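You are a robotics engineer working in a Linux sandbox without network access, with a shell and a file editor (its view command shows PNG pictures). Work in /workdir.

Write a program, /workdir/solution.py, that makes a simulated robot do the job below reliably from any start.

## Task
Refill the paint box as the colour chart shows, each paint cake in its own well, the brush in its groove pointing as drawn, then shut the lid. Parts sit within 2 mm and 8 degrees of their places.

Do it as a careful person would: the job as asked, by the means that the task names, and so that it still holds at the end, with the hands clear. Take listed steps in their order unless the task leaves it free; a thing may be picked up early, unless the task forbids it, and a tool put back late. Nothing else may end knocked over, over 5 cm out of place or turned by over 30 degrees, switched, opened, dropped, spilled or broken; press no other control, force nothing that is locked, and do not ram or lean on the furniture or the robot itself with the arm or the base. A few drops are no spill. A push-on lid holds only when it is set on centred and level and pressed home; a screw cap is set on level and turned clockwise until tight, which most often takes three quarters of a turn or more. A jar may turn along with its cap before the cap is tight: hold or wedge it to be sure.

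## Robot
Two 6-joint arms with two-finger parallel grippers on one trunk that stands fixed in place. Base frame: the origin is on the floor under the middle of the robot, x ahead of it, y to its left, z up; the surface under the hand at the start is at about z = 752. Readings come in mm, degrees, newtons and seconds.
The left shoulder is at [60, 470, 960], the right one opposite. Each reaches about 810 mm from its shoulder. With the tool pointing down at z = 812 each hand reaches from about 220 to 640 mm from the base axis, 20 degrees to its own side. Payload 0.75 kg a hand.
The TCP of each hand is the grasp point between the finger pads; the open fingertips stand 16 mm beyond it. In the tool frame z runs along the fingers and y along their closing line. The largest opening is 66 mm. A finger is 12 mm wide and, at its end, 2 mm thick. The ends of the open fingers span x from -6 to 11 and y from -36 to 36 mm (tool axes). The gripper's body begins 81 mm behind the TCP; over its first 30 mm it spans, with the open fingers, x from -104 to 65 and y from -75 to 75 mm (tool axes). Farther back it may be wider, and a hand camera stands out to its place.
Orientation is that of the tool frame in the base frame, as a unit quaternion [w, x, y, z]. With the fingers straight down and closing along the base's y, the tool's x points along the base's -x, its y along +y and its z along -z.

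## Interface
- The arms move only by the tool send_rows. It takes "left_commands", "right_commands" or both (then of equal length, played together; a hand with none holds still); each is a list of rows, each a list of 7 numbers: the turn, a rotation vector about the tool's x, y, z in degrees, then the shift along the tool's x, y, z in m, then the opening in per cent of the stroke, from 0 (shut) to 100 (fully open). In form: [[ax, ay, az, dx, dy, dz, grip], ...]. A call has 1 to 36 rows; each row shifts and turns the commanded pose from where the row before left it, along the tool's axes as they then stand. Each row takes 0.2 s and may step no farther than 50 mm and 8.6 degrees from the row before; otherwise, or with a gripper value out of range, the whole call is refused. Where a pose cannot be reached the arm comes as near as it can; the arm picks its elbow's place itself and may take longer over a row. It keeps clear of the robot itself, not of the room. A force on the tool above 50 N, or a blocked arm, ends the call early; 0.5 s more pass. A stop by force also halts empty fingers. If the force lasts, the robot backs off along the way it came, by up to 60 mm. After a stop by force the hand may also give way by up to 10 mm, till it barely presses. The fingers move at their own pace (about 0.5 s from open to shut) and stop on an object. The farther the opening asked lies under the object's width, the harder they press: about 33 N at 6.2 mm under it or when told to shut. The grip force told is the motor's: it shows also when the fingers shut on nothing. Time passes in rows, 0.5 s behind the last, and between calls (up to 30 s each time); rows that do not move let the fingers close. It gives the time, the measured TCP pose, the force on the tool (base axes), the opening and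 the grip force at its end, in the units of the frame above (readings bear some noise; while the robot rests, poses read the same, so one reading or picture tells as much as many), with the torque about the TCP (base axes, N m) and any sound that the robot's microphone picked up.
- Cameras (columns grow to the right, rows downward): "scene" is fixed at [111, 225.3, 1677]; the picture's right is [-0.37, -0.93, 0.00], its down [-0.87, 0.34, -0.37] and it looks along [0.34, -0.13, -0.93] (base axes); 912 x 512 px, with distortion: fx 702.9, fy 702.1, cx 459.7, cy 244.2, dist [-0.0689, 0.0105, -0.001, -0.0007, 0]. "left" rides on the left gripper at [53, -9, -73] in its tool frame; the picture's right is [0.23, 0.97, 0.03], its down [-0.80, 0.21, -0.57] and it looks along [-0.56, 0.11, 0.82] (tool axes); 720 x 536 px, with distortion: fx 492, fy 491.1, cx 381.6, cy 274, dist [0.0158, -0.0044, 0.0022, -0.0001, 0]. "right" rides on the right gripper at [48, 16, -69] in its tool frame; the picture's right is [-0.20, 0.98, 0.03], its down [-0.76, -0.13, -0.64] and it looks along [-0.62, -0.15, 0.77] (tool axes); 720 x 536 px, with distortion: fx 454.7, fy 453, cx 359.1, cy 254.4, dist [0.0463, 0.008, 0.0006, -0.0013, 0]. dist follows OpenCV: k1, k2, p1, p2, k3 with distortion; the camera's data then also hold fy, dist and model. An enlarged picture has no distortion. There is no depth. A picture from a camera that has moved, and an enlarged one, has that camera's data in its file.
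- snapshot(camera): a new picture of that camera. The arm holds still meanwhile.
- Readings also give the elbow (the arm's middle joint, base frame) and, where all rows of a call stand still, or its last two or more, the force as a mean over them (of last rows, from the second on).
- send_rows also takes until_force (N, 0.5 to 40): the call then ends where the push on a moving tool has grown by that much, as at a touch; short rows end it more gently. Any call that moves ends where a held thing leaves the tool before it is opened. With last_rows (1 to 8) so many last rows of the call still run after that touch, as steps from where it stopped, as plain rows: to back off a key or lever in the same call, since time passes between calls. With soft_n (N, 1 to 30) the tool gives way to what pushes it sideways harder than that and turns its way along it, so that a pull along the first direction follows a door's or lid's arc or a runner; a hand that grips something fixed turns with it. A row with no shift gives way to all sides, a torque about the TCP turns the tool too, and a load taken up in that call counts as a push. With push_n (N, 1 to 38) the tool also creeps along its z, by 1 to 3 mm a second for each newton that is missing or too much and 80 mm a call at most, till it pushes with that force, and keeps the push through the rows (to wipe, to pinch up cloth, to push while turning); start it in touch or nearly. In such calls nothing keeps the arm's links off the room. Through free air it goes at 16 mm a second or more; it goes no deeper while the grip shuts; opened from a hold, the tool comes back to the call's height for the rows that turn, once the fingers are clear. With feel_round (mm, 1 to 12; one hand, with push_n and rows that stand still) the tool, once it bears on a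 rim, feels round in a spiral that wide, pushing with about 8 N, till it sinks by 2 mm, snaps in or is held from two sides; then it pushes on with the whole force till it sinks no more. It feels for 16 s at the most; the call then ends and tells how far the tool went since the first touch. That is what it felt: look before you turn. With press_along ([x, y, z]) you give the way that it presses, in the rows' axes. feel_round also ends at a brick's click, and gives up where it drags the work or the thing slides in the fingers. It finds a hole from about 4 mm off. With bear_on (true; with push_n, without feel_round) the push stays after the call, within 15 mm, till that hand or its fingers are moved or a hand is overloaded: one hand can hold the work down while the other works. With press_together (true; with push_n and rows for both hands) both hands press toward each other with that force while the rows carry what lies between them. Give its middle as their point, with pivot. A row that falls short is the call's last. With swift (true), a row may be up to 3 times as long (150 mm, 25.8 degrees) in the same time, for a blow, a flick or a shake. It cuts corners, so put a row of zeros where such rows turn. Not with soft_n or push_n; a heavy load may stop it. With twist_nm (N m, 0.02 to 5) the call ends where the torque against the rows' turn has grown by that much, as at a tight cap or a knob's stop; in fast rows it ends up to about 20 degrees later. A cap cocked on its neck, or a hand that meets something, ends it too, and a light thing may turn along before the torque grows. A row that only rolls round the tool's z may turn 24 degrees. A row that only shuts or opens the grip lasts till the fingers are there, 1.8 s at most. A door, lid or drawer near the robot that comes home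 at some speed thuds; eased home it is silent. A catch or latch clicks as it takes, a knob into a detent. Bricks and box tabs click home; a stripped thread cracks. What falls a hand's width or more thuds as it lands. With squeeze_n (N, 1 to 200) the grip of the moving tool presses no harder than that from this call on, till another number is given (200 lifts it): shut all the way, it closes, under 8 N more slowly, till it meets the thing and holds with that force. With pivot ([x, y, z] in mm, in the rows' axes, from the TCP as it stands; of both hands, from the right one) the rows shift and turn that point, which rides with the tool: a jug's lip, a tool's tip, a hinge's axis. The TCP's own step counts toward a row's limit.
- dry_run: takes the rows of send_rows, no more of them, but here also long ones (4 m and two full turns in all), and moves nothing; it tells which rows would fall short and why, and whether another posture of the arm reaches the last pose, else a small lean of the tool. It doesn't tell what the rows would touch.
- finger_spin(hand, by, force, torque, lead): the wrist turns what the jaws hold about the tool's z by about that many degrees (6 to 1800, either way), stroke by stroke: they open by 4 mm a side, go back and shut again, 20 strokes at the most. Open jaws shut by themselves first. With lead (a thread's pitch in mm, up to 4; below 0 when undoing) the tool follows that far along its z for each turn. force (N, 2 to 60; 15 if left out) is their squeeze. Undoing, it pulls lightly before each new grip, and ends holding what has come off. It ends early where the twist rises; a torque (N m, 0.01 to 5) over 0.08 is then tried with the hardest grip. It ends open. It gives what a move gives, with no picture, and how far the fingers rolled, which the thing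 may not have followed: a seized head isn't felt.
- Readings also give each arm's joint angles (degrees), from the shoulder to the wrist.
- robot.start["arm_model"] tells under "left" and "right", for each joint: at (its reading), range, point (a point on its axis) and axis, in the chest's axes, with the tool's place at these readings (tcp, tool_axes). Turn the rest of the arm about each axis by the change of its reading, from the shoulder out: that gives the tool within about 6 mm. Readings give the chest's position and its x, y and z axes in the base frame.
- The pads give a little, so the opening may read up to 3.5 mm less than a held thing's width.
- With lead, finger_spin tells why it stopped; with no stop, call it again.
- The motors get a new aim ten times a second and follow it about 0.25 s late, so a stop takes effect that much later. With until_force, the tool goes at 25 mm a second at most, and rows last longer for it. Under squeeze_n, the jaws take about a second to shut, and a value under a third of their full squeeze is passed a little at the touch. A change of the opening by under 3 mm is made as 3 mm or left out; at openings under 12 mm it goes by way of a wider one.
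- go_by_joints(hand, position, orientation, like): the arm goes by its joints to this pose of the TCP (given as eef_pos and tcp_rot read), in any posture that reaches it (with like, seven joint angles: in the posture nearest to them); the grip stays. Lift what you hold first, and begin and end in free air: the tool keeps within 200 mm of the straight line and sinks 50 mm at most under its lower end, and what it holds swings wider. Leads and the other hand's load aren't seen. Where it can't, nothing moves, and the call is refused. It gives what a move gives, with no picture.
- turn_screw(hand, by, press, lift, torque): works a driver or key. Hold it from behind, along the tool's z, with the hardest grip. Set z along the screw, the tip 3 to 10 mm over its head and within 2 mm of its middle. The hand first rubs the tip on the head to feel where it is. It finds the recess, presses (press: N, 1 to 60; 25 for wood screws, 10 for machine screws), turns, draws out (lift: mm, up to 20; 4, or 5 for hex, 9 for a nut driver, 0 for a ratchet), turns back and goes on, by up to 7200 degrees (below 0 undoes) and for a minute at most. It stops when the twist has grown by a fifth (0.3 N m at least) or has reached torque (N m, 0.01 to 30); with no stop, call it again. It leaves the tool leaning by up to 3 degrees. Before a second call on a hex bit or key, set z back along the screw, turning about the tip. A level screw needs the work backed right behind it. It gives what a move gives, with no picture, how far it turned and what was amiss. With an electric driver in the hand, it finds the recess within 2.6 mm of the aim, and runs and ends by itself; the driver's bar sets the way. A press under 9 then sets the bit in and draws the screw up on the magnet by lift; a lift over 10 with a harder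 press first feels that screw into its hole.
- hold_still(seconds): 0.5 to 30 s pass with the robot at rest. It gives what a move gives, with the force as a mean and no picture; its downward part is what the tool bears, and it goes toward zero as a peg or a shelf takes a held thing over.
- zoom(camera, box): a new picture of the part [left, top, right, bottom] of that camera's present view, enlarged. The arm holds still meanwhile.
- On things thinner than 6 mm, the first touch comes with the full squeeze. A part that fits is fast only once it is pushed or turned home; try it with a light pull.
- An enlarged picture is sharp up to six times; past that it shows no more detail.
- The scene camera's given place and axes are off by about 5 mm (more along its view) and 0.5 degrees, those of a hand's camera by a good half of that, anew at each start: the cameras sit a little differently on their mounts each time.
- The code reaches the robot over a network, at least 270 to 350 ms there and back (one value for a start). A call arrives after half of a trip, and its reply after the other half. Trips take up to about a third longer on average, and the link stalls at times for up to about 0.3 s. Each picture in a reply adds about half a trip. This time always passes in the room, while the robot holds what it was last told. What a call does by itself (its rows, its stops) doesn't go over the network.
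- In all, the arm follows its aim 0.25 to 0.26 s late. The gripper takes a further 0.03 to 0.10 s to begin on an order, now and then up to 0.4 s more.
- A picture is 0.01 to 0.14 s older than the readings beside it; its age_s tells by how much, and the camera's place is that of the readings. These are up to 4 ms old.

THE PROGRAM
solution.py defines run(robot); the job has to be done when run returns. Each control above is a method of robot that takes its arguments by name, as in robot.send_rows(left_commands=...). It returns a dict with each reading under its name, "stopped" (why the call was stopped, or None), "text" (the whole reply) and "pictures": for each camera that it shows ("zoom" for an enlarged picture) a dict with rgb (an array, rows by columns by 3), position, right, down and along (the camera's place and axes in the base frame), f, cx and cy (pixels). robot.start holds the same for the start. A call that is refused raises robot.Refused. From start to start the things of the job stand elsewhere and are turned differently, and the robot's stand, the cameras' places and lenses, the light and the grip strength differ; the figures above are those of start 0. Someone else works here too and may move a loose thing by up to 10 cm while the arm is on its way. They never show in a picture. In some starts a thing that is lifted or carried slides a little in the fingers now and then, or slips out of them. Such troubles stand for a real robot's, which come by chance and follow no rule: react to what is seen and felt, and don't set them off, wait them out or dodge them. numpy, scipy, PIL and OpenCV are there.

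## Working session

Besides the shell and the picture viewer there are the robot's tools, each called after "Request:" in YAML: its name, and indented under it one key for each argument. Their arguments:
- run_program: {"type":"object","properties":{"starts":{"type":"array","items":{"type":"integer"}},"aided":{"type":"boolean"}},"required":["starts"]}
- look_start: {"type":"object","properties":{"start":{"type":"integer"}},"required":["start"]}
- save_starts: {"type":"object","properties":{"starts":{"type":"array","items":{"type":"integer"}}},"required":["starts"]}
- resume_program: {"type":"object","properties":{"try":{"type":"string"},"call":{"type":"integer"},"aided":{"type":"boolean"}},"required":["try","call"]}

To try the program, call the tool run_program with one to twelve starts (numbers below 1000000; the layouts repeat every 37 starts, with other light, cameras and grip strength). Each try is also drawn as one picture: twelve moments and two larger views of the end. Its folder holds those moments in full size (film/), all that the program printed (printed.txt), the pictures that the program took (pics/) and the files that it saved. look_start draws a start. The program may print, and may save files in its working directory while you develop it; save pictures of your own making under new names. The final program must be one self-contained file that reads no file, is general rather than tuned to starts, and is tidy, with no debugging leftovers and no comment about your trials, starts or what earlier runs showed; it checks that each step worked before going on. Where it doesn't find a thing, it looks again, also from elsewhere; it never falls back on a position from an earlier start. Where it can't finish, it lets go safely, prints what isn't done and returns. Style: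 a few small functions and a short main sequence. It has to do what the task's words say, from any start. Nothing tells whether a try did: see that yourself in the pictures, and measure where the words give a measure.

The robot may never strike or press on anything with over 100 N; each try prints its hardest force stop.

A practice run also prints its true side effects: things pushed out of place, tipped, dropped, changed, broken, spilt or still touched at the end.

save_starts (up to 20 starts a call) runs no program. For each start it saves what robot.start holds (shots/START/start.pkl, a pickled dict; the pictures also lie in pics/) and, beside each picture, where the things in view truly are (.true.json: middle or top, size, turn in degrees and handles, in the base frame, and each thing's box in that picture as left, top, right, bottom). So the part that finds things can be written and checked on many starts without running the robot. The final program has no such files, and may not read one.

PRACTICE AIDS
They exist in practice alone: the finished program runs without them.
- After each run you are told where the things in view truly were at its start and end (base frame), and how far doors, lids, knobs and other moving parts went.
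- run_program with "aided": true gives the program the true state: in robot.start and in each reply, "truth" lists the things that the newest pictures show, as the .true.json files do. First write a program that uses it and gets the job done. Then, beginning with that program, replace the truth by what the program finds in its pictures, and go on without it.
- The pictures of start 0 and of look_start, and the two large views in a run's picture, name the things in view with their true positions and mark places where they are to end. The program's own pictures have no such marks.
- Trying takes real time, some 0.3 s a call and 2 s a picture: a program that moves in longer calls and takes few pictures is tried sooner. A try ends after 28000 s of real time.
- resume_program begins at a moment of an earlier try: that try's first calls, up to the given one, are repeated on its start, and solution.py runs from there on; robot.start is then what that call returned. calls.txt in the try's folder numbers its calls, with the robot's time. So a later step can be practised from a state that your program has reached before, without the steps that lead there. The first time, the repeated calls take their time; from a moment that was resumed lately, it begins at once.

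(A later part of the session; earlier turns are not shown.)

```bash
cd /workdir; sed -n 350,452p src/base.py; sed -n 1,70p src/see.py
```

```text
            self.hide(apply(inv(arm.mount), arm.load))

    @property
    def tool(self):
        return self.arm.forward(self.joints + self.arm.offset)

    @property
    def pose(self):
        return self.tool @ self.arm.mount

    def pixels(self, points):
        """Where points of the camera's frame lie in the picture."""
        return (points / np.maximum(points[..., 2:], 1e-3)) @ self.lens[:2].T

    def hide(self, points, margin=5):
        hull = cv2.convexHull(np.clip(self.pixels(points), -9999, 9999).round().astype(np.int32))
        cv2.fillConvexPoly(self.hidden, hull, 1)
        cv2.polylines(self.hidden, [hull], True, 1, margin)
        self.image.cache_clear()

    def hide_fingers(self):
        self.hidden = np.zeros(self.rgb.shape[:2], np.uint8)
        for side in (1, -1):
            sections = apply(inv(self.arm.mount), finger_sections(self.width, side))
            for pair in zip(sections, sections[1:]):
                self.hide(np.vstack(pair))

    def hues(self):
        """The same picture without its light and shade."""
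        other, logs = copy.copy(self), np.log(cv2.GaussianBlur(np.float32(self.rgb), (0, 0), 0.6) + 6)
        other.rgb = 128 + 100 * (logs - logs.mean(2, keepdims=True))
        return other

    @functools.lru_cache(maxsize=6)
    def image(self, blur):
        image = cv2.GaussianBlur(self.rgb.astype(np.float32), (0, 0), blur)
        image[self.hidden > 0] = np.nan
        return image

    def at(self, pixels, blur=0.7):
        where = np.clip(pixels, -9, 9999).astype(np.float32).reshape(-1, pixels.shape[-2], 2)
        colours = cv2.remap(self.image(blur), where, None, cv2.INTER_LINEAR, borderValue=(np.nan,) * 3)
        return colours.reshape(*pixels.shape[:-1], 3)

    def colours(self, pose, points, blur=1.5):
        return self.at(self.pixels(apply(inv(self.pose) @ pose, points)), blur)

    def flat(self, plane, size, step):
        """The x-y plane of a pose seen square on, with its origin in the middle."""
        w, h = int(size[0] / step), int(size[1] / step)
        to_camera = (inv(self.pose) @ plane)[:3, [0, 1, 3]] @ [[step, 0, step * (1 - w) / 2], [0, step, step * (1 - h) / 2], [0, 0, 1]]
        flat = cv2.warpPerspective(self.image(0.7 if step < 2 else 1.5), self.lens @ to_camera, (w, h),
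                                   flags=cv2.INTER_LINEAR | cv2.WARP_INVERSE_MAP, borderValue=(np.nan,) * 3)
        flat[np.add.outer(np.arange(h) * to_camera[2, 1], np.arange(w) * to_camera[2, 0]) + to_camera[2, 2] < 20] = np.nan
        return flat

    def find_edges(self, view, edges, reach, signed):
        """Search across each model edge for the steepest step (from dark on its left to light, if signed)."""
        points = apply(view, edges[:, :3])
        start = self.pixels(points)
        across = unit(self.pixels(apply(view, edges[:, :3] + 0.1 * edges[:, 3:])) - start)[:, ::-1] * [-1, 1]
        span = np.maximum(reach * self.f / np.maximum(points[:, 2], 20), 2.5)
        offsets = np.linspace(-1, 1, 31) * span[:, None]
        profile = self.at(start[:, None] + across[:, None] * offsets[..., None], 0.7 if np.median(span) < 12 else 1.5)
        slope = np.gradient(profile, axis=1) / (span[:, None, None] / 15)
        slope = slope.mean(2) if signed else np.sqrt((slope**2).mean(2))
        seen = np.isfinite(slope).all(1)
        slope = gaussian_filter1d(np.nan_to_num(slope), np.clip(8 / np.median(span), 0.6, 3), axis=1)
        peak = slope.argmax(1)
        found = seen & (peak > 0) & (peak < 30) & (slope.max(1) > 2)
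        rows, peak = np.arange(len(peak)), np.clip(peak, 1, 29)
        a, b, c = slope[rows, peak - 1], slope[rows, peak], slope[rows, peak + 1]
        offset = offsets[rows, peak] + span / 15 * np.clip((a - c) / (2 * (a - 2 * b + c) - 1e-9), -1, 1)
        return start + across * offset[:, None], across, seen, found

    def slide(self, pose, edges, moves, gap=0.5):
        """Of small moves (rows of a rotation vector and shifts), the one that lays the edges on the most colour steps."""
        view = inv(self.pose) @ pose
        start = self.pixels(apply(view, edges[:, :3]))
        across = unit(self.pixels(apply(view, edges[:, :3] + 0.1 * edges[:, 3:])) - start)[:, ::-1] * [-1, 1]
        across *= max(1, gap * self.f / max(view[2, 3], 20))
        points = edges[:, :3] @ Rotation.from_rotvec(-moves[:, :3]).as_matrix() + moves[:, None, 3:]
        pixels = self.pixels(apply(view, points))
        steps = norm(self.at(pixels + across) - self.at(pixels - across), axis=2)
        return pose @ motion(moves[np.nan_to_num(steps / (steps + 15), nan=0.4).sum(1).argmax()])

    def fit(self, pose, edges, reaches, freedom=(10, 10, 10, 50, 50, 50), signed=True, tolerance=0.7):
        """Fit a model's edges to the picture; freedom is how far it may turn (degrees) and shift.

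        Returns the pose and the shares of the edges that match and that are in view but do not.
        """
        view, change = inv(self.pose) @ pose, np.zeros(6)
        spread = np.r_[rad(freedom[:3]), freedom[3:]]
        scale = self.f / max(np.median(apply(view, edges[:, :3])[:, 2]), 20)
        for reach in reaches:
            pixels, across, seen, found = self.find_edges(view @ motion(change), edges, reach, signed)

            def misses(change):
                return ((self.pixels(apply(view @ motion(change), edges[found, :3])) - pixels[found]) * across[found]).sum(1)

            change = robust_fit(misses, change, spread, np.maximum(0.35, reach * scale * np.array([0.3, 0.2, 0.15, 0.1, 0.1])))
        matched = (abs(misses(change)) < tolerance).sum() / len(edges)
        return pose @ motion(change), matched, seen.mean() - matched
from base import *

# ---------------------------------------------------------------- the things

# The box, at a well pitch of 20: x runs along the rows, y towards the hinge, z up from the tray.
WELLS = np.array([(20.0 * (column - 2.5), y) for y in (15.9, -15.9) for column in range(6)])
WELL = (13.38, 29.8)
TRAY_HEIGHT = 15.0
SHELL = ((-71.5, -50, -15), (71.5, 42, 3))
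HINGE = np.array([0, 41.3, 2.3])
LID = [((-71, 0, -6), (71, 90.4, 2)), ((-13, 87, 0), (13, 91.5, 6))]
STAINS = np.array([(45, 43, 42), (42, 37, 7), (44, 32, 29), (38, 22, 25), (25, 26, 33), (11, 22, 33),
                   (17, 31, 14), (11, 18, 16), (40, 37, 30), (40, 34, 32), (34, 33, 32), (28, 28, 29)]) / 100
WELL_EDGES = edges_of([side for well in WELLS for side in rectangle(*well, *WELL)], 2.5, 2.5)
LID_EDGES = edges_of(rectangle(0, 45.2, 142, 90.4, -5.7), 4, 6)
CAKE, CAKE_ROUNDING = np.array([11.55, 27.0, 7.4]), 1.0
# The brush: x points to its tip. Handle, ferrule and hairs as (from x, to x), with the radius at each end.
BRUSH = [((-40.85, 2.3), (-0.7, 2.65)), ((-0.7, 2.65), (28.2, 1.7)), ((28.2, 1.7), (36.0, 1.4))]
GROOVE, GROOVE_DEPTH = np.array([-1.2, -37.55]), 4.3
STEP = 1.5
# The chart: x to the right, y up the sheet, from its middle.
SWATCHES = np.array([(62.2 * (column - 2.5), y) for y in (44.9, -48.0) for column in range(6)])
SWATCH = (37.55, 66.4)
CHART_LEAN, CHART_HEIGHT, DRAWN_BRUSH, TABLE_EDGE = rad(60.4), 135.3, -122.5, -292
CHART_EDGES = np.r_[edges_of([side for swatch in SWATCHES for side in rectangle(*swatch, *SWATCH)], 7, 5),
                    edges_of(rectangle(0, -25, 387, 228)[1::2], 6, 12)]
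FINGER_OUTLINE = np.array([[(14.97, 17.66, -20), (7.74, 1.96, 16)], [(7.74, -0.08, 16), (-2.1, -0.08, 16)],
                           [(-2.1, -0.08, 16), (-16.73, 3.96, -25)]])


def contrast(image, sigma):
    """How much lighter or darker than its surroundings each pixel is, from -1 to 1; 0 where hidden."""
    return np.nan_to_num(np.clip(4 * ((image + 5) / (smooth(image, sigma) + 5) - 1), -1, 1))


def pattern(places, size, colours, extent, step, angle=0.0):
    """The contrast picture of coloured rectangles on white, within an extent, turned by an angle."""
    half = (abs(turn(Z * angle)[:2, :2]) @ extent / step / 2).astype(int)
    xy = np.dstack(np.meshgrid(*[np.arange(-h, h + 1) * step for h in half])) @ turn(Z * angle)[:2, :2]
    image = np.ones((*xy.shape[:2], 3), np.float32)
    for place, colour in zip(places, colours):
        image += np.clip((np.array(size) / 2 - abs(xy - place)) / step + 0.5, 0, 1).prod(2)[..., None] * (colour - 1)
    inside = (abs(xy) <= np.array(extent) / 2).all(2)
    image[~inside] = np.nan
    image = contrast(200 * image, 4)
    image[inside] -= image[inside].mean(0)
    return image / abs(image).sum()


def best_match(image, template, step):
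    scores = cv2.matchTemplate(image, template, cv2.TM_CCORR)
    _, score, _, place = cv2.minMaxLoc(scores)
    return score, shift(*(place - (np.array(scores.shape[::-1]) - 1) / 2) * step)


def search_chart(picture):
    """The chart's pose in a picture and how well it fits, with no guess to start from."""
    template = pattern(SWATCHES, SWATCH, np.full((12, 3), 0.3), (380, 176), 5)
    matches = []
    for distance, facing in grid(range(420, 800, 28), rad([-108, -90, -72])):
        plane = shift(distance, 160, 885) @ turn(Z * facing) @ turn(X * CHART_LEAN)
        score, place = best_match(contrast(picture.flat(plane, (950, 380), 5), 4), template, 5)
        matches.append((score, plane @ place))
    fits = [picture.fit(pose, CHART_EDGES, (12, 8, 4, 2)) for _, pose in sorted(matches, key=lambda m: -m[0])[:2]]
    pose = max(fits, key=lambda f: f[1])[0]
    fits += [picture.fit(pose @ shift(x=side * 62.2), CHART_EDGES, (4, 2)) for side in (-1, 1)]
    return max(fits, key=lambda f: f[1] - f[2])


def search_box(scene, picture, around, size, angles):
```

```bash
cd /workdir; cat src/plan.py src/look.py
```

```text
from see import *

# ---------------------------------------------------------------- planning

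DOWN = turn(Y * np.pi)
TILTS, LEANS = rad([-40, -32, -22, -11, 0, 11, 22, 32]), (0, -7, 7, -14, 14)
# Shutting the lid: its angle, how far the fingers reach down from its edge, and which one bears on it (-1 behind, 1 in front).
# A finger that bears always draws out towards the edge; rubbing the other way, it would drag the light box along.
SWEEP = [(122, 20, 0), (122, 20, -0.5), (120, 20, -1), (109, 16, -1), (98, 12, -1), (86, 9, -1), (86, 9, -0.6), (86, 32, -0.6),
         (82, 32, -1), (66, 29, -1), (53, 19, 1), (34, 10, 1), (15, 0, 1)]
SWEEP_OPENING = 44.0
BODY = np.r_[grid((-20, 0, 20), range(-75, 76, 10), (-74, -90)), grid((40, 52, 65), range(-32, 33, 16), (-68, -80, -94)),
             grid(range(-115, -20, 12), (-25, 0, 25), (-84, -107, -130)),
             [(36 * np.cos(a), 36 * np.sin(a), z) for a, z in grid(rad(range(0, 360, 45)), range(-240, -100, 30))]]


@functools.cache
def hand_points(opening):
    fingers = [a + (b - a) * part for side in (1, -1) for a, b in itertools.pairwise(finger_sections(opening, side))
               for part in (0, 0.12, 0.25, 0.5, 0.75, 1)]
    return np.vstack(fingers + [BODY])


def tall_things(scene, with_lid=True):
    """The robot's own platform and shoulders, the chart, the low and the tall things behind it, and the open lid."""
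    blocks = [PLATFORM] + [Block(shift(*arm.shoulder), (-88, -80, -120), (88, 80, 50)) for arm in scene.arms]
    if scene.chart is not None:
        blocks += [scene.chart_block()] + [Block(levelled(scene.chart), (-900, front, -200), (900, 500, height - CHART_HEIGHT))
                                           for front, height in ((-22, 40), (70, 250))]
    return blocks + scene.lid_blocks() if with_lid and scene.lid and scene.box is not None else blocks


def strain(arm, pose):
    """How far a pose stretches the arm (mm from shoulder to wrist); infinite if a joint cannot take it."""
    q = np.degrees(arm.solve(pose) - arm.offset)
    possible = (q > [-150, -95, 19, -100, 12, -166]).all() and (q < [150, 66, 168, 100, 120, 166]).all()
    stretch = norm(arm.reach(pose))
    return stretch if possible and stretch < STRETCH + 0.1 else np.inf


def travel(scene, arm, goal):
    """Go to a pose over the top of whatever is in the way, with the other arm out of it."""
    for other in scene.arms:
        if other is not arm and scene.busy is other:
            park(scene, other)
    scene.busy = arm
    ends, blocks, points = (arm.pose, goal), tall_things(scene), np.r_[hand_points(round(arm.opening)), arm.load]
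    if scene.table is not None:
        blocks.append(Block(np.eye(4), (0, -2000, 0), (2000, 2000, scene.table + 20)))
    short = norm((goal - arm.pose)[:2, 3]) < 25 and norm(rotation_of(inv(goal) @ arm.pose)) < 0.3
    wanted = np.array([min([22] + [clearance([block], apply(end, points)) - 1 for end in ends]) for block in blocks])
    for height in np.arange(min(end[2, 3] for end in ends), 1150, 12):
        over = [shift(z=max(0, height - end[2, 3])) @ end for end in ends]
        swept = np.array([apply(arm.forward(arm.between(*over, part)), points) for part in np.linspace(0, 1, 25)])
        if ([clearance([block], swept) for block in blocks] >= (wanted if short else np.maximum(wanted, 12))).all():
            break
    arm.move(*over, goal, speed=0.6 if short else 1)


def hover(scene, arm, goal):
    """Go to a pose well above a goal from which the camera shows it between the fingers."""
    target, back, points = apply(goal, FINGERTIP), unit(goal[:2, 0]), hand_points(round(arm.opening))
    for height, distance in itertools.product((110, 70, 40), range(0, 141, 20)):
        pose, eye = shift(*back * distance, height) @ goal, arm.mount[:3, 3]
        pose = arm.within_reach(pose @ shift(y=eye[1] * (apply(inv(pose), target) - FINGERTIP)[2] / (FINGERTIP - eye)[2]))
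        _, y, z = apply(inv(pose @ arm.mount), target)
        if y > -0.36 * z and strain(arm, pose) < np.inf and clearance(tall_things(scene), apply(pose, points)) > 8:
            return travel(scene, arm, pose)
    return travel(scene, arm, shift(z=25) @ goal)


def park(scene, arm):
    travel(scene, arm, shift(300, 470 * arm.sign, 1020) @ DOWN)
    scene.busy = None


def viewpoint(scene, arm, target, distance, earlier, yaws=range(0, 360, 30), slant=33):
    """A pose that shows the target clear of the fingers and is unlike the earlier ones; None if there is none."""
    sight = unit([16, 0, 16] - arm.mount[:3, 3])
    focus = shift(*-(arm.mount[:3, 3] + sight * distance))
    blocks, points, options = tall_things(scene), np.r_[hand_points(OPEN), arm.load], []
    for yaw, tip, lean in rad(grid(yaws, (-35, -20, -5, 10), (-25, 0, 25))):
        pose = shift(*target) @ turn(Z * yaw) @ turn(X * lean) @ turn(-Y * tip) @ DOWN @ focus
        if strain(arm, pose) < 590 and (pose[:3, :3] @ sight)[2] < -np.cos(rad(slant)):
            novelty = min([norm(pose[:3, :3] - other[:3, :3]) for other in earlier], default=0)
            options.append((min(novelty, 1) - 0.1 * norm(arm.solve(pose) - arm.joints), pose))
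    for _, pose in sorted(options, key=lambda option: -option[0]):
        line = np.linspace((pose @ arm.mount)[:3, 3], target, 60)
        if clearance(blocks, apply(pose, points)) > 30 and clearance(blocks, line) > 12:
            return pose
    return None


Way = collections.namedtuple("Way", "cost arm pose hold span opening kind")


def standing(tilt):
    """The tool's pose when its fingertips stand on the origin, tilted about their closing line."""
    return shift(z=4.9 * abs(np.sin(tilt)) + 0.4) @ turn(Y * tilt) @ DOWN @ shift(*-FINGERTIP)


def awkwardness(arm, tool, opening, tall, low):
    """A cost for coming down on a pose near the end of the arm's reach or close to other things."""
    stretch = max(strain(arm, tool @ turn(Z * rad(roll))) for roll in (-7, 7))
    if stretch == np.inf:
        return np.inf
    points = apply(tool, np.r_[hand_points(round(opening)), np.linspace(arm.mount[:3, 3], FINGERTIP, 12)])
    room = min(clearance(tall, points + grid([0], [0], (-3, 15, 30, 50, 80))[:, None]), clearance(low, points - 3 * Z) + 3)
    return np.inf if room < 2.5 else (max(0, stretch - 570) / 15) ** 2 + (max(0, 11 - room) / 3) ** 2


def ways_to_hold(scene, part, pose, leans=(0,), skews=(0,), kinds=None):
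    """The best way of each kind (arm, grip, tilt) to hold a part at a pose.

    A way has the part's pose, turned or leant as the fingers would have it, and the tool's pose relative to that.
    """
    tall, low, ways = tall_things(scene), [], {}
    if pose[2, 3] < scene.table + 8:
        low = [scene.shell_block()] + [body(other, other.pose) for other in scene.loose()
                                       if other is not part and norm(other.pose[:3, 3] - pose[:3, 3]) < 80]
    for kind in kinds or itertools.product(scene.arms, part.grips, TILTS):
        arm, (yaw, span), tilt = kind
        hold = shift(part.handle, 0, part.bare - part.size[2] / 2) @ turn(Z * rad(yaw)) @ standing(tilt)
        # At a cake's ends, a fingertip could wedge in the gap of its well.
        cost = 0 if low or span < 20 else np.inf
        best = Way(np.inf, arm, pose, hold, span, OPEN, kind)
        for lean, skew, flip in itertools.product(leans, skews if span < 20 else (0,), part.ways_round):
            total = cost + (tilt / rad(30)) ** 2 + (lean / 6) ** 2 + (skew / 14) ** 2
            touch, slope = (span + 13 * abs(np.sin(rad(skew)))) / np.cos(rad(skew)), abs(np.sin(rad(lean)))
            opening = touch + (14 if low else 10)
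            # A leaning hand stands on one fingertip, and the other one must not pass over the part.
            if total < best.cost and max(part.bare, slope * opening / 2) + slope * touch / 2 < part.highest_grip:
                turned = turn(Z * rad(flip + skew)) @ turn(apply(turn(Z * rad(yaw)), X) * rad(lean))
                posed = pose @ shift(part.handle) @ turned @ shift(-part.handle)
                total += awkwardness(arm, posed @ hold, opening, tall, low)
                best = Way(total, arm, posed, hold, span, opening, kind) if total < best.cost else best
        ways[kind] = best
    return ways


def takes_and_puts(scene, part):
    return (ways_to_hold(scene, part, part.pose, part.leans, part.skews),
            ways_to_hold(scene, part, scene.box @ part.seat, part.leans))


def least_cost(ways):
    return min(way.cost for way in ways.values())


def cheapest(takes, puts):
    return min(((takes[kind].cost + puts[kind].cost, takes[kind], puts[kind]) for kind in takes), key=lambda pair: pair[0])


def free_spots(scene, part):
    """Places on the table where a part can be put down, those that both arms reach best first."""
    ground = shift(z=scene.table + part.size[2] / 2 - scene.chart[2, 3]) @ levelled(scene.chart)
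    spots = apply(ground, grid(range(-280, 331, 15), range(-265, -124, 15), [0]))
    blocks = [scene.shell_block()] + [body(other, other.pose) for other in scene.loose() if other is not part]
    room = np.min([block.distances(spots + Z * height) - margin for things, height, margin in
                   ((blocks, 0, 18), (tall_things(scene), 80, 40)) for block in things], axis=0)
    spots = spots[room > part.size.max() / 2]
    spots, chosen = spots[np.argsort(np.max([norm(spots - arm.shoulder, axis=1) for arm in scene.arms], axis=0))], []
    for spot in spots:
        if all(norm(spot - other) > 40 for other in chosen):
            chosen.append(spot)
    return chosen


def plan_carry(scene, part):
    """(cost, way to take, way to put, whether into the box): straight there, or to a spot from which that is easier."""
    takes, puts = takes_and_puts(scene, part)
    plans = [(*cheapest(takes, puts), True)]
    takes = ways_to_hold(scene, part, part.pose, LEANS, part.skews)
    for index, spot in enumerate(free_spots(scene, part)):
        if min(plan[0] for plan in plans) < 3 + 0.5 * index:
            break
        for yaw in range(0, 360 // len(part.ways_round), 30):
            between = ways_to_hold(scene, part, shift(*spot) @ turn(Z * rad(yaw)))
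            cost, take, put = cheapest(takes, between)
            plans.append((2 + 0.5 * cost + cheapest(between, puts)[0], take, put, False))
    return min(plans, key=lambda plan: plan[0])


def plan_rest(scene, part, kind, topple=False):
    """A way to put a held part back on the table; if it is to topple over, with the hand leaning far to one side."""
    kind, leans = ((*kind[:2], 0), (-42, 42)) if topple else (kind, (0,))
    ways = [ways_to_hold(scene, part, shift(*spot) @ turn(Z * rad(yaw)), leans, kinds=[kind])[kind]
            for spot in free_spots(scene, part) for yaw in range(0, 360 // len(part.ways_round), 30)]
    if all(way.cost == np.inf for way in ways):
        raise Trouble(f"there is no free spot for {part.name}")
    return min(ways, key=lambda way: way.cost + norm((way.pose - scene.box)[:3, 3]) / 150 + norm(way.arm.reach(way.pose @ way.hold)) / 100)


def astride_lid(scene, frame):
    """Frames parallel to this one along which fingertips astride the lid's edge lead it down."""
    section, frames = np.r_[grid([0], np.arange(90.4, 0, -1), (-6, 1)), [(0, 91, 5)]] * scene.scale, []
    for angle, depth, side in np.vstack([np.linspace(a, b, 5)[1:] for a, b in itertools.pairwise(SWEEP)]):
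        lid = inv(frame) @ scene.lid_frame(rad(angle))
        points = apply(lid, section)
        level = apply(lid, grid([0], [90.4 * scene.scale - depth], (-6, 4)))[:, 2].min()
        front, back = np.percentile(points[points[:, 2] > level - 1, 1], (0, 100))
        spare = SWEEP_OPENING - 4 - (back - front)
        frames.append(frame @ shift(0, (front + back + side * spare) / 2, level))
    return frames


def plan_sweep(scene):
    """(cost, arm, poses) for leading the lid down."""
    best, others = (np.inf, None, None), tall_things(scene, with_lid=False)
    for along, lean in itertools.product((0, -25, 25), (0, 15, 30, -15)):
        frames = astride_lid(scene, scene.box @ shift(along) @ turn(X * rad(lean)))
        for arm, flip, tilt in itertools.product(scene.arms, (0, np.pi), TILTS):
            poses = [frame @ turn(Z * flip) @ standing(tilt) for frame in frames]
            cost = (along / 20) ** 2 + ((lean - 5) / 25) ** 2 + (tilt / rad(30)) ** 2
            if cost < best[0]:
                cost += max(awkwardness(arm, pose, SWEEP_OPENING, others, []) for pose in poses[3::4])
                best = (cost, arm, poses) if cost < best[0] else best
    return best


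def plan_press(scene, point, slide=np.zeros(3), lid_stays=False):
    """(cost, arm, pose) for standing the shut fingertips on a point and sliding it along."""
    options, before, after = [], tall_things(scene), tall_things(scene, with_lid=lid_stays)
    for arm, yaw, tilt in itertools.product(scene.arms, rad(range(0, 360, 15)), TILTS):
        pose = shift(*point) @ turn(Z * yaw) @ standing(tilt)
        cost = max(awkwardness(arm, pose, 0, before, []), awkwardness(arm, shift(*slide) @ pose, 0, after, []))
        options.append((cost + (tilt / rad(20)) ** 2, arm, pose))
    return min(options, key=lambda option: option[0])


def plan_nudge(scene, part):
    """(arm, pose, slide) for pushing a part over free table to where it is much easier to take; None if no push helps."""
    limit, best = least_cost(ways_to_hold(scene, part, part.pose, LEANS, part.skews)) - 8, None
    blocks = [scene.shell_block(), scene.chart_block()] + [body(other, other.pose) for other in scene.loose() if other is not part]
    rim = apply(part.pose, edges_of(rectangle(0, 0, *part.size[:2]), 4, 0)[:, :3])
    for length, angle in grid((20, 40, 60), rad(part.nudges)):
        way = (part.pose @ turn(Z * angle))[:3, 0]
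        start = part.pose[:3, 3] - way * (np.ptp(rim @ way) / 2 + 7) - Z * (part.size[2] / 2 - 2.2)
        on_table = apply(inv(levelled(scene.chart)), rim + length * way)[:, 1].min() > TABLE_EDGE + 30
        if on_table and clearance(blocks, start) > 6 and clearance(blocks, rim + np.linspace(6 * way, length * way, 12)[:, None]) > 2:
            cost = length / 10 + least_cost(ways_to_hold(scene, part, shift(*length * way) @ part.pose, skews=part.skews))
            if cost < limit:
                effort, arm, pose = plan_press(scene, start, (length + 4) * way, lid_stays=True)
                if cost + effort < limit:
                    limit, best = cost + effort, (arm, pose, (length + 4) * way)
    return best


def strayed(scene):
    """A cost for the box having been pushed from where it stood."""
    return (max(0, norm(scene.box[:2, 3] - scene.home) - 25) / 5) ** 2


def plan_room(scene, cost_in):
    """The slide of the box over free table that lowers a cost most; None if none helps."""
    best, moved = (cost_in(scene) + strayed(scene) - 2, None), copy.copy(scene)
    for length, angle in grid((20, 40, 60, 90, 120), rad(range(0, 360, 45))):
        slide = length * turn(Z * angle)[:3, 0]
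        moved.box = shift(*slide) @ scene.box
        depths = apply(inv(levelled(scene.chart)), moved.shell_block().corners)[:, 1]
        lid = np.linspace(*moved.lid_blocks()[0].corners[[2, 6]], 9)
        on_the_way = np.linspace(0, slide, int(length / 20), endpoint=False)[:, None]
        free = all(moved.shell_block().distances(body(part, part.pose).corners + on_the_way).min() > 8 for part in scene.loose())
        free &= TABLE_EDGE < depths.min() and depths.max() < -80 and clearance([scene.chart_block(), PLATFORM], lid) > 10
        if free and (cost := length / 40 + strayed(moved)) < best[0]:
            best = min(best, (cost + cost_in(moved), slide), key=lambda option: option[0])
    return best[1]
from plan import *

# ---------------------------------------------------------------- looking round

# Safe places to look for the chart from: x, y, z, then how far the hand is turned and tipped forward (degrees).
LOOKOUTS = {"left": [(260, 400, 1020, -25, 15), (280, 200, 1040, -25, 12), (260, 90, 1030, 15, 14),
                     (250, 520, 1000, -45, 22), (250, 280, 1080, 5, 5), (260, 0, 1020, -10, 18)],
            "right": [(290, -220, 1000, 35, 22), (290, 30, 1030, 40, 16), (250, -60, 1050, 15, 12),
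                      (330, 0, 1040, 65, 22), (250, -350, 1000, 45, 25), (250, 50, 1020, 0, 18)]}


def find_chart(scene, arm):
    """Look for the chart until this arm has seen it well."""
    pictures, fits = [], []
    for x, y, z, yaw, tip in LOOKOUTS[arm.side]:
        travel(scene, arm, shift(x, y, z) @ turn(Z * rad(yaw)) @ turn(-Y * rad(tip)) @ DOWN)
        pictures.append(arm.look())
        fits.append(search_chart(pictures[-1]))
        chart, matched, missed = max(fits, key=lambda fit: fit[1] - 2 * fit[2])
        if len(fits) >= 3 and matched - 2 * missed > 0.45:
            break
    if matched - missed < 0.25:
        raise Trouble("the colour chart was not found")
    if scene.chart is None:
        scene.chart = chart
    calibrate_mount(arm, pictures)
    return pictures


def chart_sightings(scene, pictures, search):
    sightings = []
    for picture in pictures:
        fits = [picture.fit(scene.chart, CHART_EDGES, (14, 8, 4, 2))] + ([search_chart(picture)] if search else [])
        pose, matched, missed = max(fits, key=lambda fit: fit[1] - fit[2])
        if matched > 0.25 and missed < 0.3 * matched:
            sightings.append(("chart", picture, inv(picture.pose) @ pose, matched))
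    return sightings


def scan(scene, arm, spots):
    """Pictures of spots on the table, given along the chart's foot and away from the robot."""
    pictures = []
    for spot in spots:
        target = apply(levelled(scene.chart), (*spot, -CHART_HEIGHT))
        way = scene.chart[:3, 3] + 150 * X - target
        yaws = np.degrees(np.arctan2(way[1], way[0])) + np.array([-30, 0, 30])
        pose = viewpoint(scene, arm, target, 370, [p.tool for p in scene.pictures + pictures if p.arm is arm], yaws)
        if pose is not None:
            travel(scene, arm, pose)
            pictures.append(arm.look())
    return pictures


def views(scene, arm, target, distances, slant=33):
    """Pictures of a target from these distances, one by one and each from another side."""
    earlier = []
    for distance in distances:
        pose = viewpoint(scene, arm, target, distance, earlier, slant=slant)
        if pose is not None:
            travel(scene, arm, pose)
            earlier.append(pose)
            yield arm.look()


def study_chart(scene):
    """Read the chart, with further looks at it while some of it has not been seen."""
    for along in (-130, 130, 0, -60, 60):
        with contextlib.suppress(Trouble):
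            return read_chart(scene, chart_sightings(scene, scene.pictures, False))
        target = apply(scene.chart, (along, 0, 20))
        scene.pictures += views(scene, nearest_arm(scene, target), target, (340, 280, 220), 70)
    return read_chart(scene, chart_sightings(scene, scene.pictures, True))


def survey(scene):
    """Find chart and box, and calibrate both arms on them."""
    left, right = scene.arms
    scene.busy = right
    scene.pictures = find_chart(scene, left) + find_chart(scene, right)
    scene.calibrate(chart_sightings(scene, scene.pictures, True))
    scene.pictures += scan(scene, right, [(140, -120), (140, -250), (320, -120), (320, -250)])
    scene.pictures += scan(scene, left, [(-260, -130), (-260, -250), (-60, -130), (140, -120), (140, -250), (-60, -240)])
    for arm in scene.arms:
        calibrate_mount(arm, [p for p in scene.pictures if p.arm is arm])
    scene.calibrate(chart_sightings(scene, scene.pictures, True))
    scene.table = scene.chart[2, 3] - CHART_HEIGHT
    anywhere = shift(420, 170, scene.table + TRAY_HEIGHT)
    fits = [search_box(scene, picture, anywhere, (560, 700), range(0, 360, 10)) for picture in scene.pictures]
    _, scene.box, _, _ = max(fits, key=lambda fit: fit[2] - fit[0])
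    scene.pictures += views(scene, left, scene.box[:3, 3], (280, 240, 200, 180))
    brush_direction = study_chart(scene)
    sightings = chart_sightings(scene, scene.pictures, False)
    for picture in scene.pictures:
        _, pose, matched, missed = search_box(scene, picture, levelled(scene.box), (230, 170), [0])
        if matched > 0.4 and missed < 0.7 * matched:
            sightings.append(("box", picture, inv(picture.pose) @ pose, matched))
    scene.calibrate(sightings)
    note("survey", scene.scale)
    scene.table, scene.home = scene.box[2, 3] - TRAY_HEIGHT * scene.scale, scene.box[:2, 3]
    scene.parts = [Cake(scene, well) for well in range(12)] + [Brush(scene, brush_direction)]


def nearest_arm(scene, point):
    return min(scene.arms, key=lambda arm: norm(arm.shoulder - point) - 120 * (arm is scene.busy))


def follow_box(scene, picture):
    """Bring the box's pose up to date; returns whether the picture shows it."""
    box, matched, missed = picture.fit(scene.box, WELL_EDGES * scene.scale, (4, 2, 1, 0.6), (1, 1, 5, 20, 20, 20))
    unlike = box_mismatch(scene, picture, box)
    note("  box", error_of(inv(scene.box) @ box), matched, missed, unlike)
    if matched < 0.1 or missed > 0.7 * matched or (unlike > 0.2 and missed > 0.3 * matched):
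        unlike, box, matched, missed = search_box(scene, picture, levelled(scene.box), (400, 360), range(-40, 41, 8))
        note("  BOX SEARCH", error_of(inv(scene.box) @ box), matched, missed, unlike)
        if matched < 0.25 or missed > 0.7 * matched or unlike > 0.2:
            return False
    if norm((box - scene.box)[:2, 3]) > 45:
        scene.home = box[:2, 3]
    scene.box = box
    return True


def find_box(scene, arm):
    if not any(follow_box(scene, picture) for picture in views(scene, arm, scene.box[:3, 3], (260, 340, 340, 400), 40)):
        raise Trouble("the paint box was not found")


def find_lid(scene, arm):
    """Bring the box's pose up to date by the outline of its lowered lid; returns whether that shows."""
    for picture in views(scene, arm, scene.box[:3, 3], (260, 320), 25):
        lid, edges = scene.lid_frame(0), LID_EDGES * scene.scale
        found = picture.slide(lid, edges[::2], grid([0], [0], rad(range(-12, 13, 4)), *[range(-60, 61, 4)] * 2, [0]), gap=3)
        found, matched, missed = picture.fit(found, edges, (5, 3, 2), (3, 1, 5, 10, 10, 2), signed=False, tolerance=2.5)
        note("  lid", error_of(inv(lid) @ found), matched, missed)
        show("lid", picture, (found, edges), scene=scene)
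        if matched > 0.4 and missed < 0.4 * matched and not follow_box(scene, picture):
            scene.box = levelled(found @ inv(lid) @ scene.box)
            scene.box[2, 3] = scene.table + TRAY_HEIGHT * scene.scale
            return True
    return False


def close_up(scene, place, pictures):
    """A picture of a place from near and above: one of these if there is one, else a new one, which joins them."""
    for picture in pictures[::-1]:
        sight = picture.pose[:3, 3] - place[:3, 3]
        in_view = np.isfinite(picture.colours(place, grid((-25, 0, 25), (-25, 0, 25), [0]))).all()
        line = place[:3, 3] + np.linspace(0, sight, 40)
        if in_view and norm(sight) < 300 and unit(sight)[2] > 0.9 and clearance(scene.lid_blocks(), line) > 15:
            return picture
    for slant, arm in itertools.product((14, 28, 45), [nearest_arm(scene, place[:3, 3])] + scene.arms):
        pose = viewpoint(scene, arm, place[:3, 3], 230, [], slant=slant)
        if pose is not None:
            travel(scene, arm, pose)
            pictures.append(arm.look())
            return pictures[-1]
    return None


def likely_places(scene, parts, pictures):
    """Places that look like a part of this kind: first near where one was last, then on the table in front of the chart."""
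    kind, ground = parts[0], shift(z=scene.table + parts[0].size[2] / 2 - scene.chart[2, 3]) @ levelled(scene.chart)
    last, near, others = [part.last_seen for part in parts if part.pose is None and part.last_seen is not None], [], []
    for score, place in spot(scene, pictures, ground @ shift(30, -160), (1100, 370), kind.scores, kind.angles, 120):
        depth = (inv(ground) @ place)[1, 3]
        if score > 0.05 and depth > TABLE_EDGE:
            if any(norm(place[:2, 3] - seen[:2]) < 115 for seen in last):
                near.append(place)
            elif depth < -35:
                others.append(place)
    return near + others


def looks_right(parts, picture, pose):
    """Whether a pose holds an even patch of colour that stands out, suits one of the parts and is the right way round."""
    kind = parts[0]
    unlike = [min(mismatch(part, colour_of(kind, picture, pose @ turn(Z * flip))) for part in parts) for flip in (0, np.pi)]
    note("candidate", pose[:3, 3], stands_out(kind, picture, pose), patchiness(kind, picture, pose), *unlike)
    return stands_out(kind, picture, pose) - 2 * patchiness(kind, picture, pose) > 0.08 and unlike[0] < min(0.6, unlike[1] + 0.04)


def find_parts(scene, parts, pictures):
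    """Find those of some parts of one kind whose places are unknown, and tell by their colours which is which."""
    kind, doubts = parts[0], 0
    found = [(part.pose, part.looks) for part in parts if part.pose is not None]
    taken = [body(part, part.pose) for part in scene.loose()]
    for place in likely_places(scene, parts, pictures):
        wanted = len(found) < len(parts) and doubts < 14 and clearance(taken, place[:3, 3]) > 4
        picture = close_up(scene, place, pictures) if wanted else None
        if picture is not None:
            pose, matched, _ = search_part(scene, kind, picture, place)
            note("matched", matched)
            if matched > 0.3 and clearance(taken, pose[:3, 3]) > 2 and looks_right(parts, picture, pose):
                found.append((pose, colour_of(kind, picture, pose)))
                taken.append(body(kind, pose))
            else:
                doubts += 1
    if found:
        for part in parts:
            part.pose = None
        for row, column in zip(*linear_sum_assignment([[mismatch(part, colour) ** 2 for part in parts] for _, colour in found])):
            parts[column].pose, parts[column].looks = found[row]
            note("found", parts[column].name, found[row][0][:3, 3], mismatch(parts[column], found[row][1]))


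def search(scene, parts):
    """Look for the missing ones of some parts of one kind: round where they were last, behind the lid, then all over the table."""
    ground = levelled(scene.chart)
    near = [apply(inv(ground), part.last_seen)[:2] for part in parts if part.pose is None and part.last_seen is not None]
    for spots in ([np.clip(spot + (side, 0), (-300, -250), (330, -130)) for spot in near for side in (-50, 50)],
                  grid((330, 190, 50, -90, -230), (-120, -250))):
        pictures = []
        for spot in spots if any(part.pose is None for part in parts) else []:
            pictures += scan(scene, nearest_arm(scene, apply(ground, (*spot, 0))), [spot])
        if pictures:
            for behind in (75, 100):
                close_up(scene, scene.box @ shift(0, behind, -10), pictures)
            find_parts(scene, parts, pictures)
```

```bash
cd /workdir; cat src/job.py
```

```text
from look import *

# ---------------------------------------------------------------- handling

SQUEEZE = 25  # newtons
GAP = 2.4  # how far over the tray a part is lined up with its place


def track(scene, part, picture, span, depth):
    """Bring a lying part's pose up to date."""
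    part.pose[2, 3] = scene.table + picture.arm.floor + part.size[2] / 2
    pose, matched, missed = fit_part(part, picture, part.pose, span, depth)
    clear = stands_out(part, picture, pose)
    note("  track", error_of(inv(part.pose) @ pose)[[0, 1, 2, 5]], matched, missed, mismatch(part, colour_of(part, picture, pose)), clear)
    show("track", picture, (pose, outline(part, picture, pose)), scene=scene, part=part)
    if matched < max(0.15, (0.5 - 0.3 * clear) * missed) or clear < 0.08:
        raise Trouble(f"{part.name} is not where it was")
    part.pose = pose


def feel_table(scene, part, arm, grasp):
    """Set the open fingers down on the table on either side of a part, and note its height."""
    for _ in range(2):
        travel(scene, arm, shift(z=14 - part.bare) @ part.pose @ grasp)
        track(scene, part, arm.look(), 5, 0.3)
        arm.lower(shift(z=4.5 - part.bare) @ part.pose @ grasp, inv(grasp), np.array([2, 2, 3]))
        arm.press()
        felt = arm.fingertips()[:, 2].min() - scene.table - 0.4
        note("  felt", felt, arm.floor, error_of(inv(part.pose) @ arm.pose @ inv(grasp)))
        if felt < arm.floor + 4.5:
            arm.floor = felt
            return
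    raise Trouble(f"the fingers did not get down beside {part.name}")


def on_its_side(part, arm):
    """Whether the shut fingers have a cake by its flat faces."""
    return isinstance(part, Cake) and abs(arm.width - part.size[2] + 0.5) < 1.8


def take(scene, part, way, regrips):
    """Pick a part up; returns whether as much of it is left bare below the fingertips as it needs to go into the box."""
    arm, grasp, box = way.arm, inv(part.pose) @ way.pose @ way.hold, scene.box
    arm.opening = max(way.opening, 40)
    hover(scene, arm, part.pose @ grasp)
    picture, arm.opening = arm.look(), way.opening
    track(scene, part, picture, 9, 1)
    if follow_box(scene, picture) and norm((scene.box - box)[:2, 3]) > 12:
        raise Trouble("the paint box has moved")
    scene.box = box
    feel_table(scene, part, arm, grasp)
    for attempt in range(7):
        track(scene, part, arm.look(), 4, 0.1)
        if part.bare:
            arm.lower(part.pose @ grasp, inv(grasp), np.array([1.6, 1.6, 0.75]))
            if (arm.pose - part.pose @ grasp)[2, 3] > 1.5:
                continue
        arm.grip(0, squeeze_n=SQUEEZE)
        held = shift(*(inv(arm.pose) @ part.pose - inv(way.hold))[:3, 3] * [1, 0, 1]) @ inv(way.hold)
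        note("  shut", arm.width, way.span, error_of(way.hold @ held)[:3])
        if abs(arm.width - way.span + 0.5) > 2:
            if on_its_side(part, arm):
                arm.hold(held, body(part, held))
            break
        neat = not part.bare or (abs((way.hold @ held)[:3, 3]) < (2.5, 2.5, 0.9)).all()
        if neat or attempt >= regrips:
            arm.hold(held, body(part, held))
            arm.lift(30)
            arm.held = in_hand(part, arm.look(), held)
            return neat
        part.pose, grasp = levelled(arm.pose @ held), inv(levelled(arm.pose @ inv(way.hold))) @ arm.pose
        arm.grip(way.opening)
    raise Trouble(f"{part.name} was not gripped")


def in_hand(part, picture, held):
    """Where a part sits between the fingers."""
    picture = part.shown(picture)
    picture.hide_fingers()
    pose, along = picture.tool @ held, np.round(unit(held[0, :3] * [1, 1, 0]))
    edges = outline(part, picture, pose)
    slid = picture.slide(pose, edges, np.outer(np.arange(-2.1, 2.2, 0.3), np.r_[0, 0, 0, along]))
    fitted = picture.fit(slid, edges, (1.0, 0.8, 0.6), (0.2, 0.2, 1, 0.7, 0.7, 0.05), signed=False, tolerance=1.0)[0]
    note("  held", error_of(inv(pose) @ fitted), picture.width)
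    show("held", picture, (fitted, edges), (pose, edges[::3]))
    return inv(picture.tool) @ fitted


def sight_seat(scene, part, arm, seat, trust=0.3):
    """How far the camera shows a held part from a pose in the box, in the box's axes."""
    picture, before = arm.look(), scene.box
    if not follow_box(scene, picture) or norm((scene.box - before)[:3, 3]) > 12:
        raise Trouble("the paint box has moved")
    slip = error_of(inv(arm.held) @ in_hand(part, picture, arm.held))
    arm.held = arm.held @ shift(*trust * slip[:3])
    miss = error_of(inv(scene.box @ shift(*seat[:3, 3])) @ picture.tool @ arm.held @ inv(turn(rotation_of(seat))))
    note("  miss", miss)
    return miss


def over_tray(scene, arm):
    return apply(inv(scene.box), arm.fingertips())[:, 2].min()


def insert(scene, part, arm, seat):
    """Lower a part into its place until the fingertips stand on the tray."""
    seat = shift(z=GAP - body(part, seat).corners[:, 2].min()) @ seat
    hover(scene, arm, scene.box @ seat @ inv(arm.held))
    sight_seat(scene, part, arm, seat)
    travel(scene, arm, shift(z=9) @ scene.box @ seat @ inv(arm.held))
    sight_seat(scene, part, arm, seat)
    box = scene.box
    for attempt in range(10):
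        if norm((scene.box - box)[:2, 3]) > 7:
            break
        start = shift(*-arm.drift) @ seat
        arm.lower(scene.box @ start @ inv(arm.held), arm.held @ inv(turn(rotation_of(seat))), part.play)
        if (abs(sight_seat(scene, part, arm, start)[[0, 1, 5]]) < np.r_[part.play[:2] + 0.15, 1.2] * 1.1**attempt).all():
            arm.press()
            miss = sight_seat(scene, part, arm, seat, trust=0)
            arm.drift = np.clip(arm.drift + 0.35 * miss[:2], -1.8, 1.8)
            height = over_tray(scene, arm)
            note("  PRESSED", miss[:3], height, apply(inv(arm.pose @ arm.held), arm.fingertips())[:, 2].min() + part.size[2] / 2, arm.drift)
            if min(height, miss[2] + GAP + part.bare + 0.3) < 1.2 and (abs(miss[:2]) < part.slack).all():
                return
    arm.drift = np.zeros(2)
    raise Trouble(f"{part.name} could not be lined up")


def touch_again(arm, pose, opening):
    arm.grip(opening)
    arm.lower(shift(z=7) @ pose, play=np.array([3, 1.2, 3]))
    arm.press()


def feel_flush(scene, part, arm, pose, held):
    """Feel with the shut fingers that a part lies flush with the tray; take hold of it again if it sticks out."""
    touch_again(arm, pose, 0)
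    height = over_tray(scene, arm)
    note("  FLUSH", height, arm.width, (arm.pose - pose)[:3, 3])
    if abs(height) > 2.0:
        arm.lift(14)
        touch_again(arm, pose, part.size[:2].min() + 8)
        arm.grip(0)
        note("  pinched", arm.width)
        if arm.width > 2 or height < -4:
            arm.hold(held, body(part, held))
            raise Trouble(f"{part.name} did not sink into its place")


def seen_in_groove(scene, brush, picture):
    if not follow_box(scene, picture):
        return False
    seat = scene.box @ shift(z=-GROOVE_DEPTH) @ brush.seat
    pose, matched, _ = fit_part(brush, picture, seat, 6, 0.3)
    note("  GROOVE", error_of(inv(seat) @ pose), matched)
    return matched > 0.15 and (abs(error_of(inv(seat) @ pose)[[1, 5]]) < (2, 2.5)).all()


def leave_seated(scene, part, arm):
    """Let go of a part and make sure that it has sunk into its place: the brush by sight, as a touch may shift it."""
    pose, held = arm.pose, arm.held
    arm.release(arm.width + 5)
    arm.lift(14)
    if isinstance(part, Cake) or not seen_in_groove(scene, part, arm.look()):
        feel_flush(scene, part, arm, pose, held)
    part.done = True
    if isinstance(part, Cake):
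        scene.well_colours[part.well] = 0.9 * part.colour
    arm.lift(30)
    arm.opening = OPEN


def put_down(scene, part, way):
    arm, goal = way.arm, shift(z=way.arm.floor) @ way.pose @ inv(way.arm.held)
    travel(scene, arm, shift(z=25) @ goal)
    arm.lower(shift(z=5) @ goal)
    arm.press()
    part.pose = levelled(arm.pose @ arm.held)
    arm.release(arm.width + 12)
    arm.lift(30)


def make_room(scene, cost_in):
    """Slide the box with the fingertips on its tray, if that makes the next step less awkward or brings the box back."""
    find_box(scene, nearest_arm(scene, scene.box[:3, 3]))
    slide = plan_room(scene, cost_in)
    note("ROOM", slide)
    if slide is None:
        return
    cost, arm, pose = plan_press(scene, scene.box[:3, 3], slide)
    if cost < np.inf:
        arm.opening = 0
        travel(scene, arm, shift(z=20) @ pose)
        arm.lower(shift(z=4) @ pose)
        arm.press()
        arm.push(slide=slide)
        arm.lift(30)
        scene.box = shift(*slide) @ scene.box
        find_box(scene, arm)


def nudge(scene, part, arm, pose, slide):
    """Push a part out of a tight spot with the shut fingertips; it then has to be looked for anew."""
    beside, arm.opening = inv(part.pose) @ pose, OPEN
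    with contextlib.suppress(Trouble):
        hover(scene, arm, pose)
        track(scene, part, arm.look(), 9, 1)
        note("NUDGE", part.pose[:3, 3], slide)
        pose, arm.opening = part.pose @ beside, 0
        travel(scene, arm, shift(z=20) @ pose)
        arm.lower(pose, play=np.array([2, 2, 1]))
        arm.move(shift(*slide) @ pose, speed=0.08)
        arm.lift(30)
    part.pose, part.last_seen, arm.opening = None, part.pose[:3, 3] + slide, OPEN


def rise(scene, arm):
    """Draw the fingers straight up, clear of the box's tray and of what lies on the table."""
    arm.lift(max(5, scene.table + 50 - arm.fingertips()[:, 2].min()))


def let_go(scene, arm):
    """Set down whatever is still held right below the hand."""
    if arm.held is not None and arm.width > 2:
        arm.move(shift(z=min(0, scene.table + 35 - arm.fingertips()[:, 2].min())) @ arm.pose, speed=0.4)
        arm.press()
    arm.release(arm.width + 8)
    rise(scene, arm)


def recover(scene, part, way):
    """After a mishap: put a part that is still held back on the table, or else count it as missing."""
    arm = way.arm
    for _ in range(3):
        if arm.held is not None and arm.width > 2:
            with contextlib.suppress(Trouble):
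                rise(scene, arm)
                find_box(scene, arm)
                return put_down(scene, part, plan_rest(scene, part, way.kind, on_its_side(part, arm)))
    part.pose, part.last_seen = None, arm.pose[:3, 3]
    let_go(scene, arm)
    arm.opening = OPEN
    find_box(scene, nearest_arm(scene, scene.box[:3, 3]))


def carry(scene, part):
    """Take a part to its place in the box, or to a spot from which that is easier."""
    cost, taking, putting, home = plan_carry(scene, part)
    note("CARRY", part.name, cost, taking.arm.side, taking.span, np.degrees(taking.kind[2]), home, error_of(inv(part.pose) @ taking.pose)[3:], taking.cost, putting.cost)
    if cost + strayed(scene) > 12:
        make_room(scene, lambda moved: sum(map(least_cost, takes_and_puts(moved, part))))
        cost, taking, putting, home = plan_carry(scene, part)
    if cost > 12 and (plan := plan_nudge(scene, part)):
        return nudge(scene, part, *plan)
    if cost == np.inf:
        return
    seat = inv(scene.box) @ putting.pose
    try:
        if take(scene, part, taking, 3 if home else 0) and home:
            insert(scene, part, taking.arm, seat)
            leave_seated(scene, part, taking.arm)
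        else:
            put_down(scene, part, plan_rest(scene, part, taking.kind) if home else putting)
    except Trouble as trouble:
        print(f"Trying again: {trouble}")
        note("TROUBLE", trouble)
        show("trouble", taking.arm.look(), scene=scene, part=part)
        recover(scene, part, taking)


def fill(scene, parts):
    """Bring parts of one kind into the box, the nearest first."""
    tries = collections.Counter()
    while todo := [part for part in parts if not part.done and tries[part] < 6]:
        missing = [part for part in todo if part.pose is None]
        if missing:
            search(scene, [part for part in parts if not part.done])
            tries.update(3 * [part for part in missing if part.pose is None])
        else:
            part = min(todo, key=lambda part: (tries[part] // 2, norm((part.pose - scene.box)[:3, 3])))
            tries[part] += 1
            carry(scene, part)


def lower_lid(scene):
    """Lead the lid down between the open fingers, and look whether it is down."""
    for _ in range(4):
        make_room(scene, lambda moved: plan_sweep(moved)[0])
        box, (cost, arm, poses) = scene.box, plan_sweep(scene)
        note("SWEEP", cost)
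        if cost == np.inf or (inv(levelled(scene.chart)) @ box)[1, 3] < TABLE_EDGE + 30:
            continue
        arm.opening = SWEEP_OPENING
        travel(scene, arm, shift(z=45) @ poses[0])
        follow_box(scene, arm.look())
        if norm((scene.box - box)[:2, 3]) < 8:
            arm.lower(poses[0])
            arm.drive([arm.solve(pose) for pose in poses])
            arm.lift(60)
            if find_lid(scene, arm):
                scene.lid = 0.0
                return
    raise Trouble("the lid could not be lowered")


def shut_lid(scene):
    """Lower the lid, then press on it behind its catch, harder step by step, until it has clicked."""
    before = scene.clicks()
    lower_lid(scene)
    for distance in (75, 79, 82):
        _, arm, pose = plan_press(scene, apply(scene.lid_frame(0), np.array([0, distance, -5.7]) * scene.scale))
        arm.opening = 0
        travel(scene, arm, shift(z=30) @ pose)
        arm.lower(shift(z=7) @ pose, play=np.array([2.5, 2.5, 4]))
        with contextlib.suppress(Trouble):
            arm.press()
            for force in range(8, 39, 6):
                if scene.clicks() == before:
                    arm.push_harder(force, 6)
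                    note("  pressed", force, arm.clicks, (arm.pose - pose)[:3, 3])
        arm.lift(40)
        arm.opening = OPEN
        if find_lid(scene, arm) and scene.clicks() > before:
            return
    raise Trouble("the lid did not click shut")


def withdraw(scene):
    """Leave the hands empty and clear of the table."""
    for _ in range(3):
        with contextlib.suppress(Trouble):
            if scene.busy is not None:
                if scene.busy.held is not None:
                    let_go(scene, scene.busy)
                park(scene, scene.busy)


def run(robot):
    scene = Scene(robot)
    try:
        survey(scene)
        cakes, brush = scene.parts[:-1], scene.parts[-1:]
        find_parts(scene, brush, scene.pictures)
        find_parts(scene, cakes, scene.pictures)
        for parts in (cakes, cakes, brush, brush):  # the second round takes up what the first has left
            fill(scene, parts)
        if not all(part.done for part in scene.parts):
            raise Trouble("the lid stays open without " + ", ".join(part.name for part in scene.parts if not part.done))
        shut_lid(scene)
    except (Trouble, robot.Refused) as trouble:
        print(f"Not done: {trouble}")
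    withdraw(scene)
```

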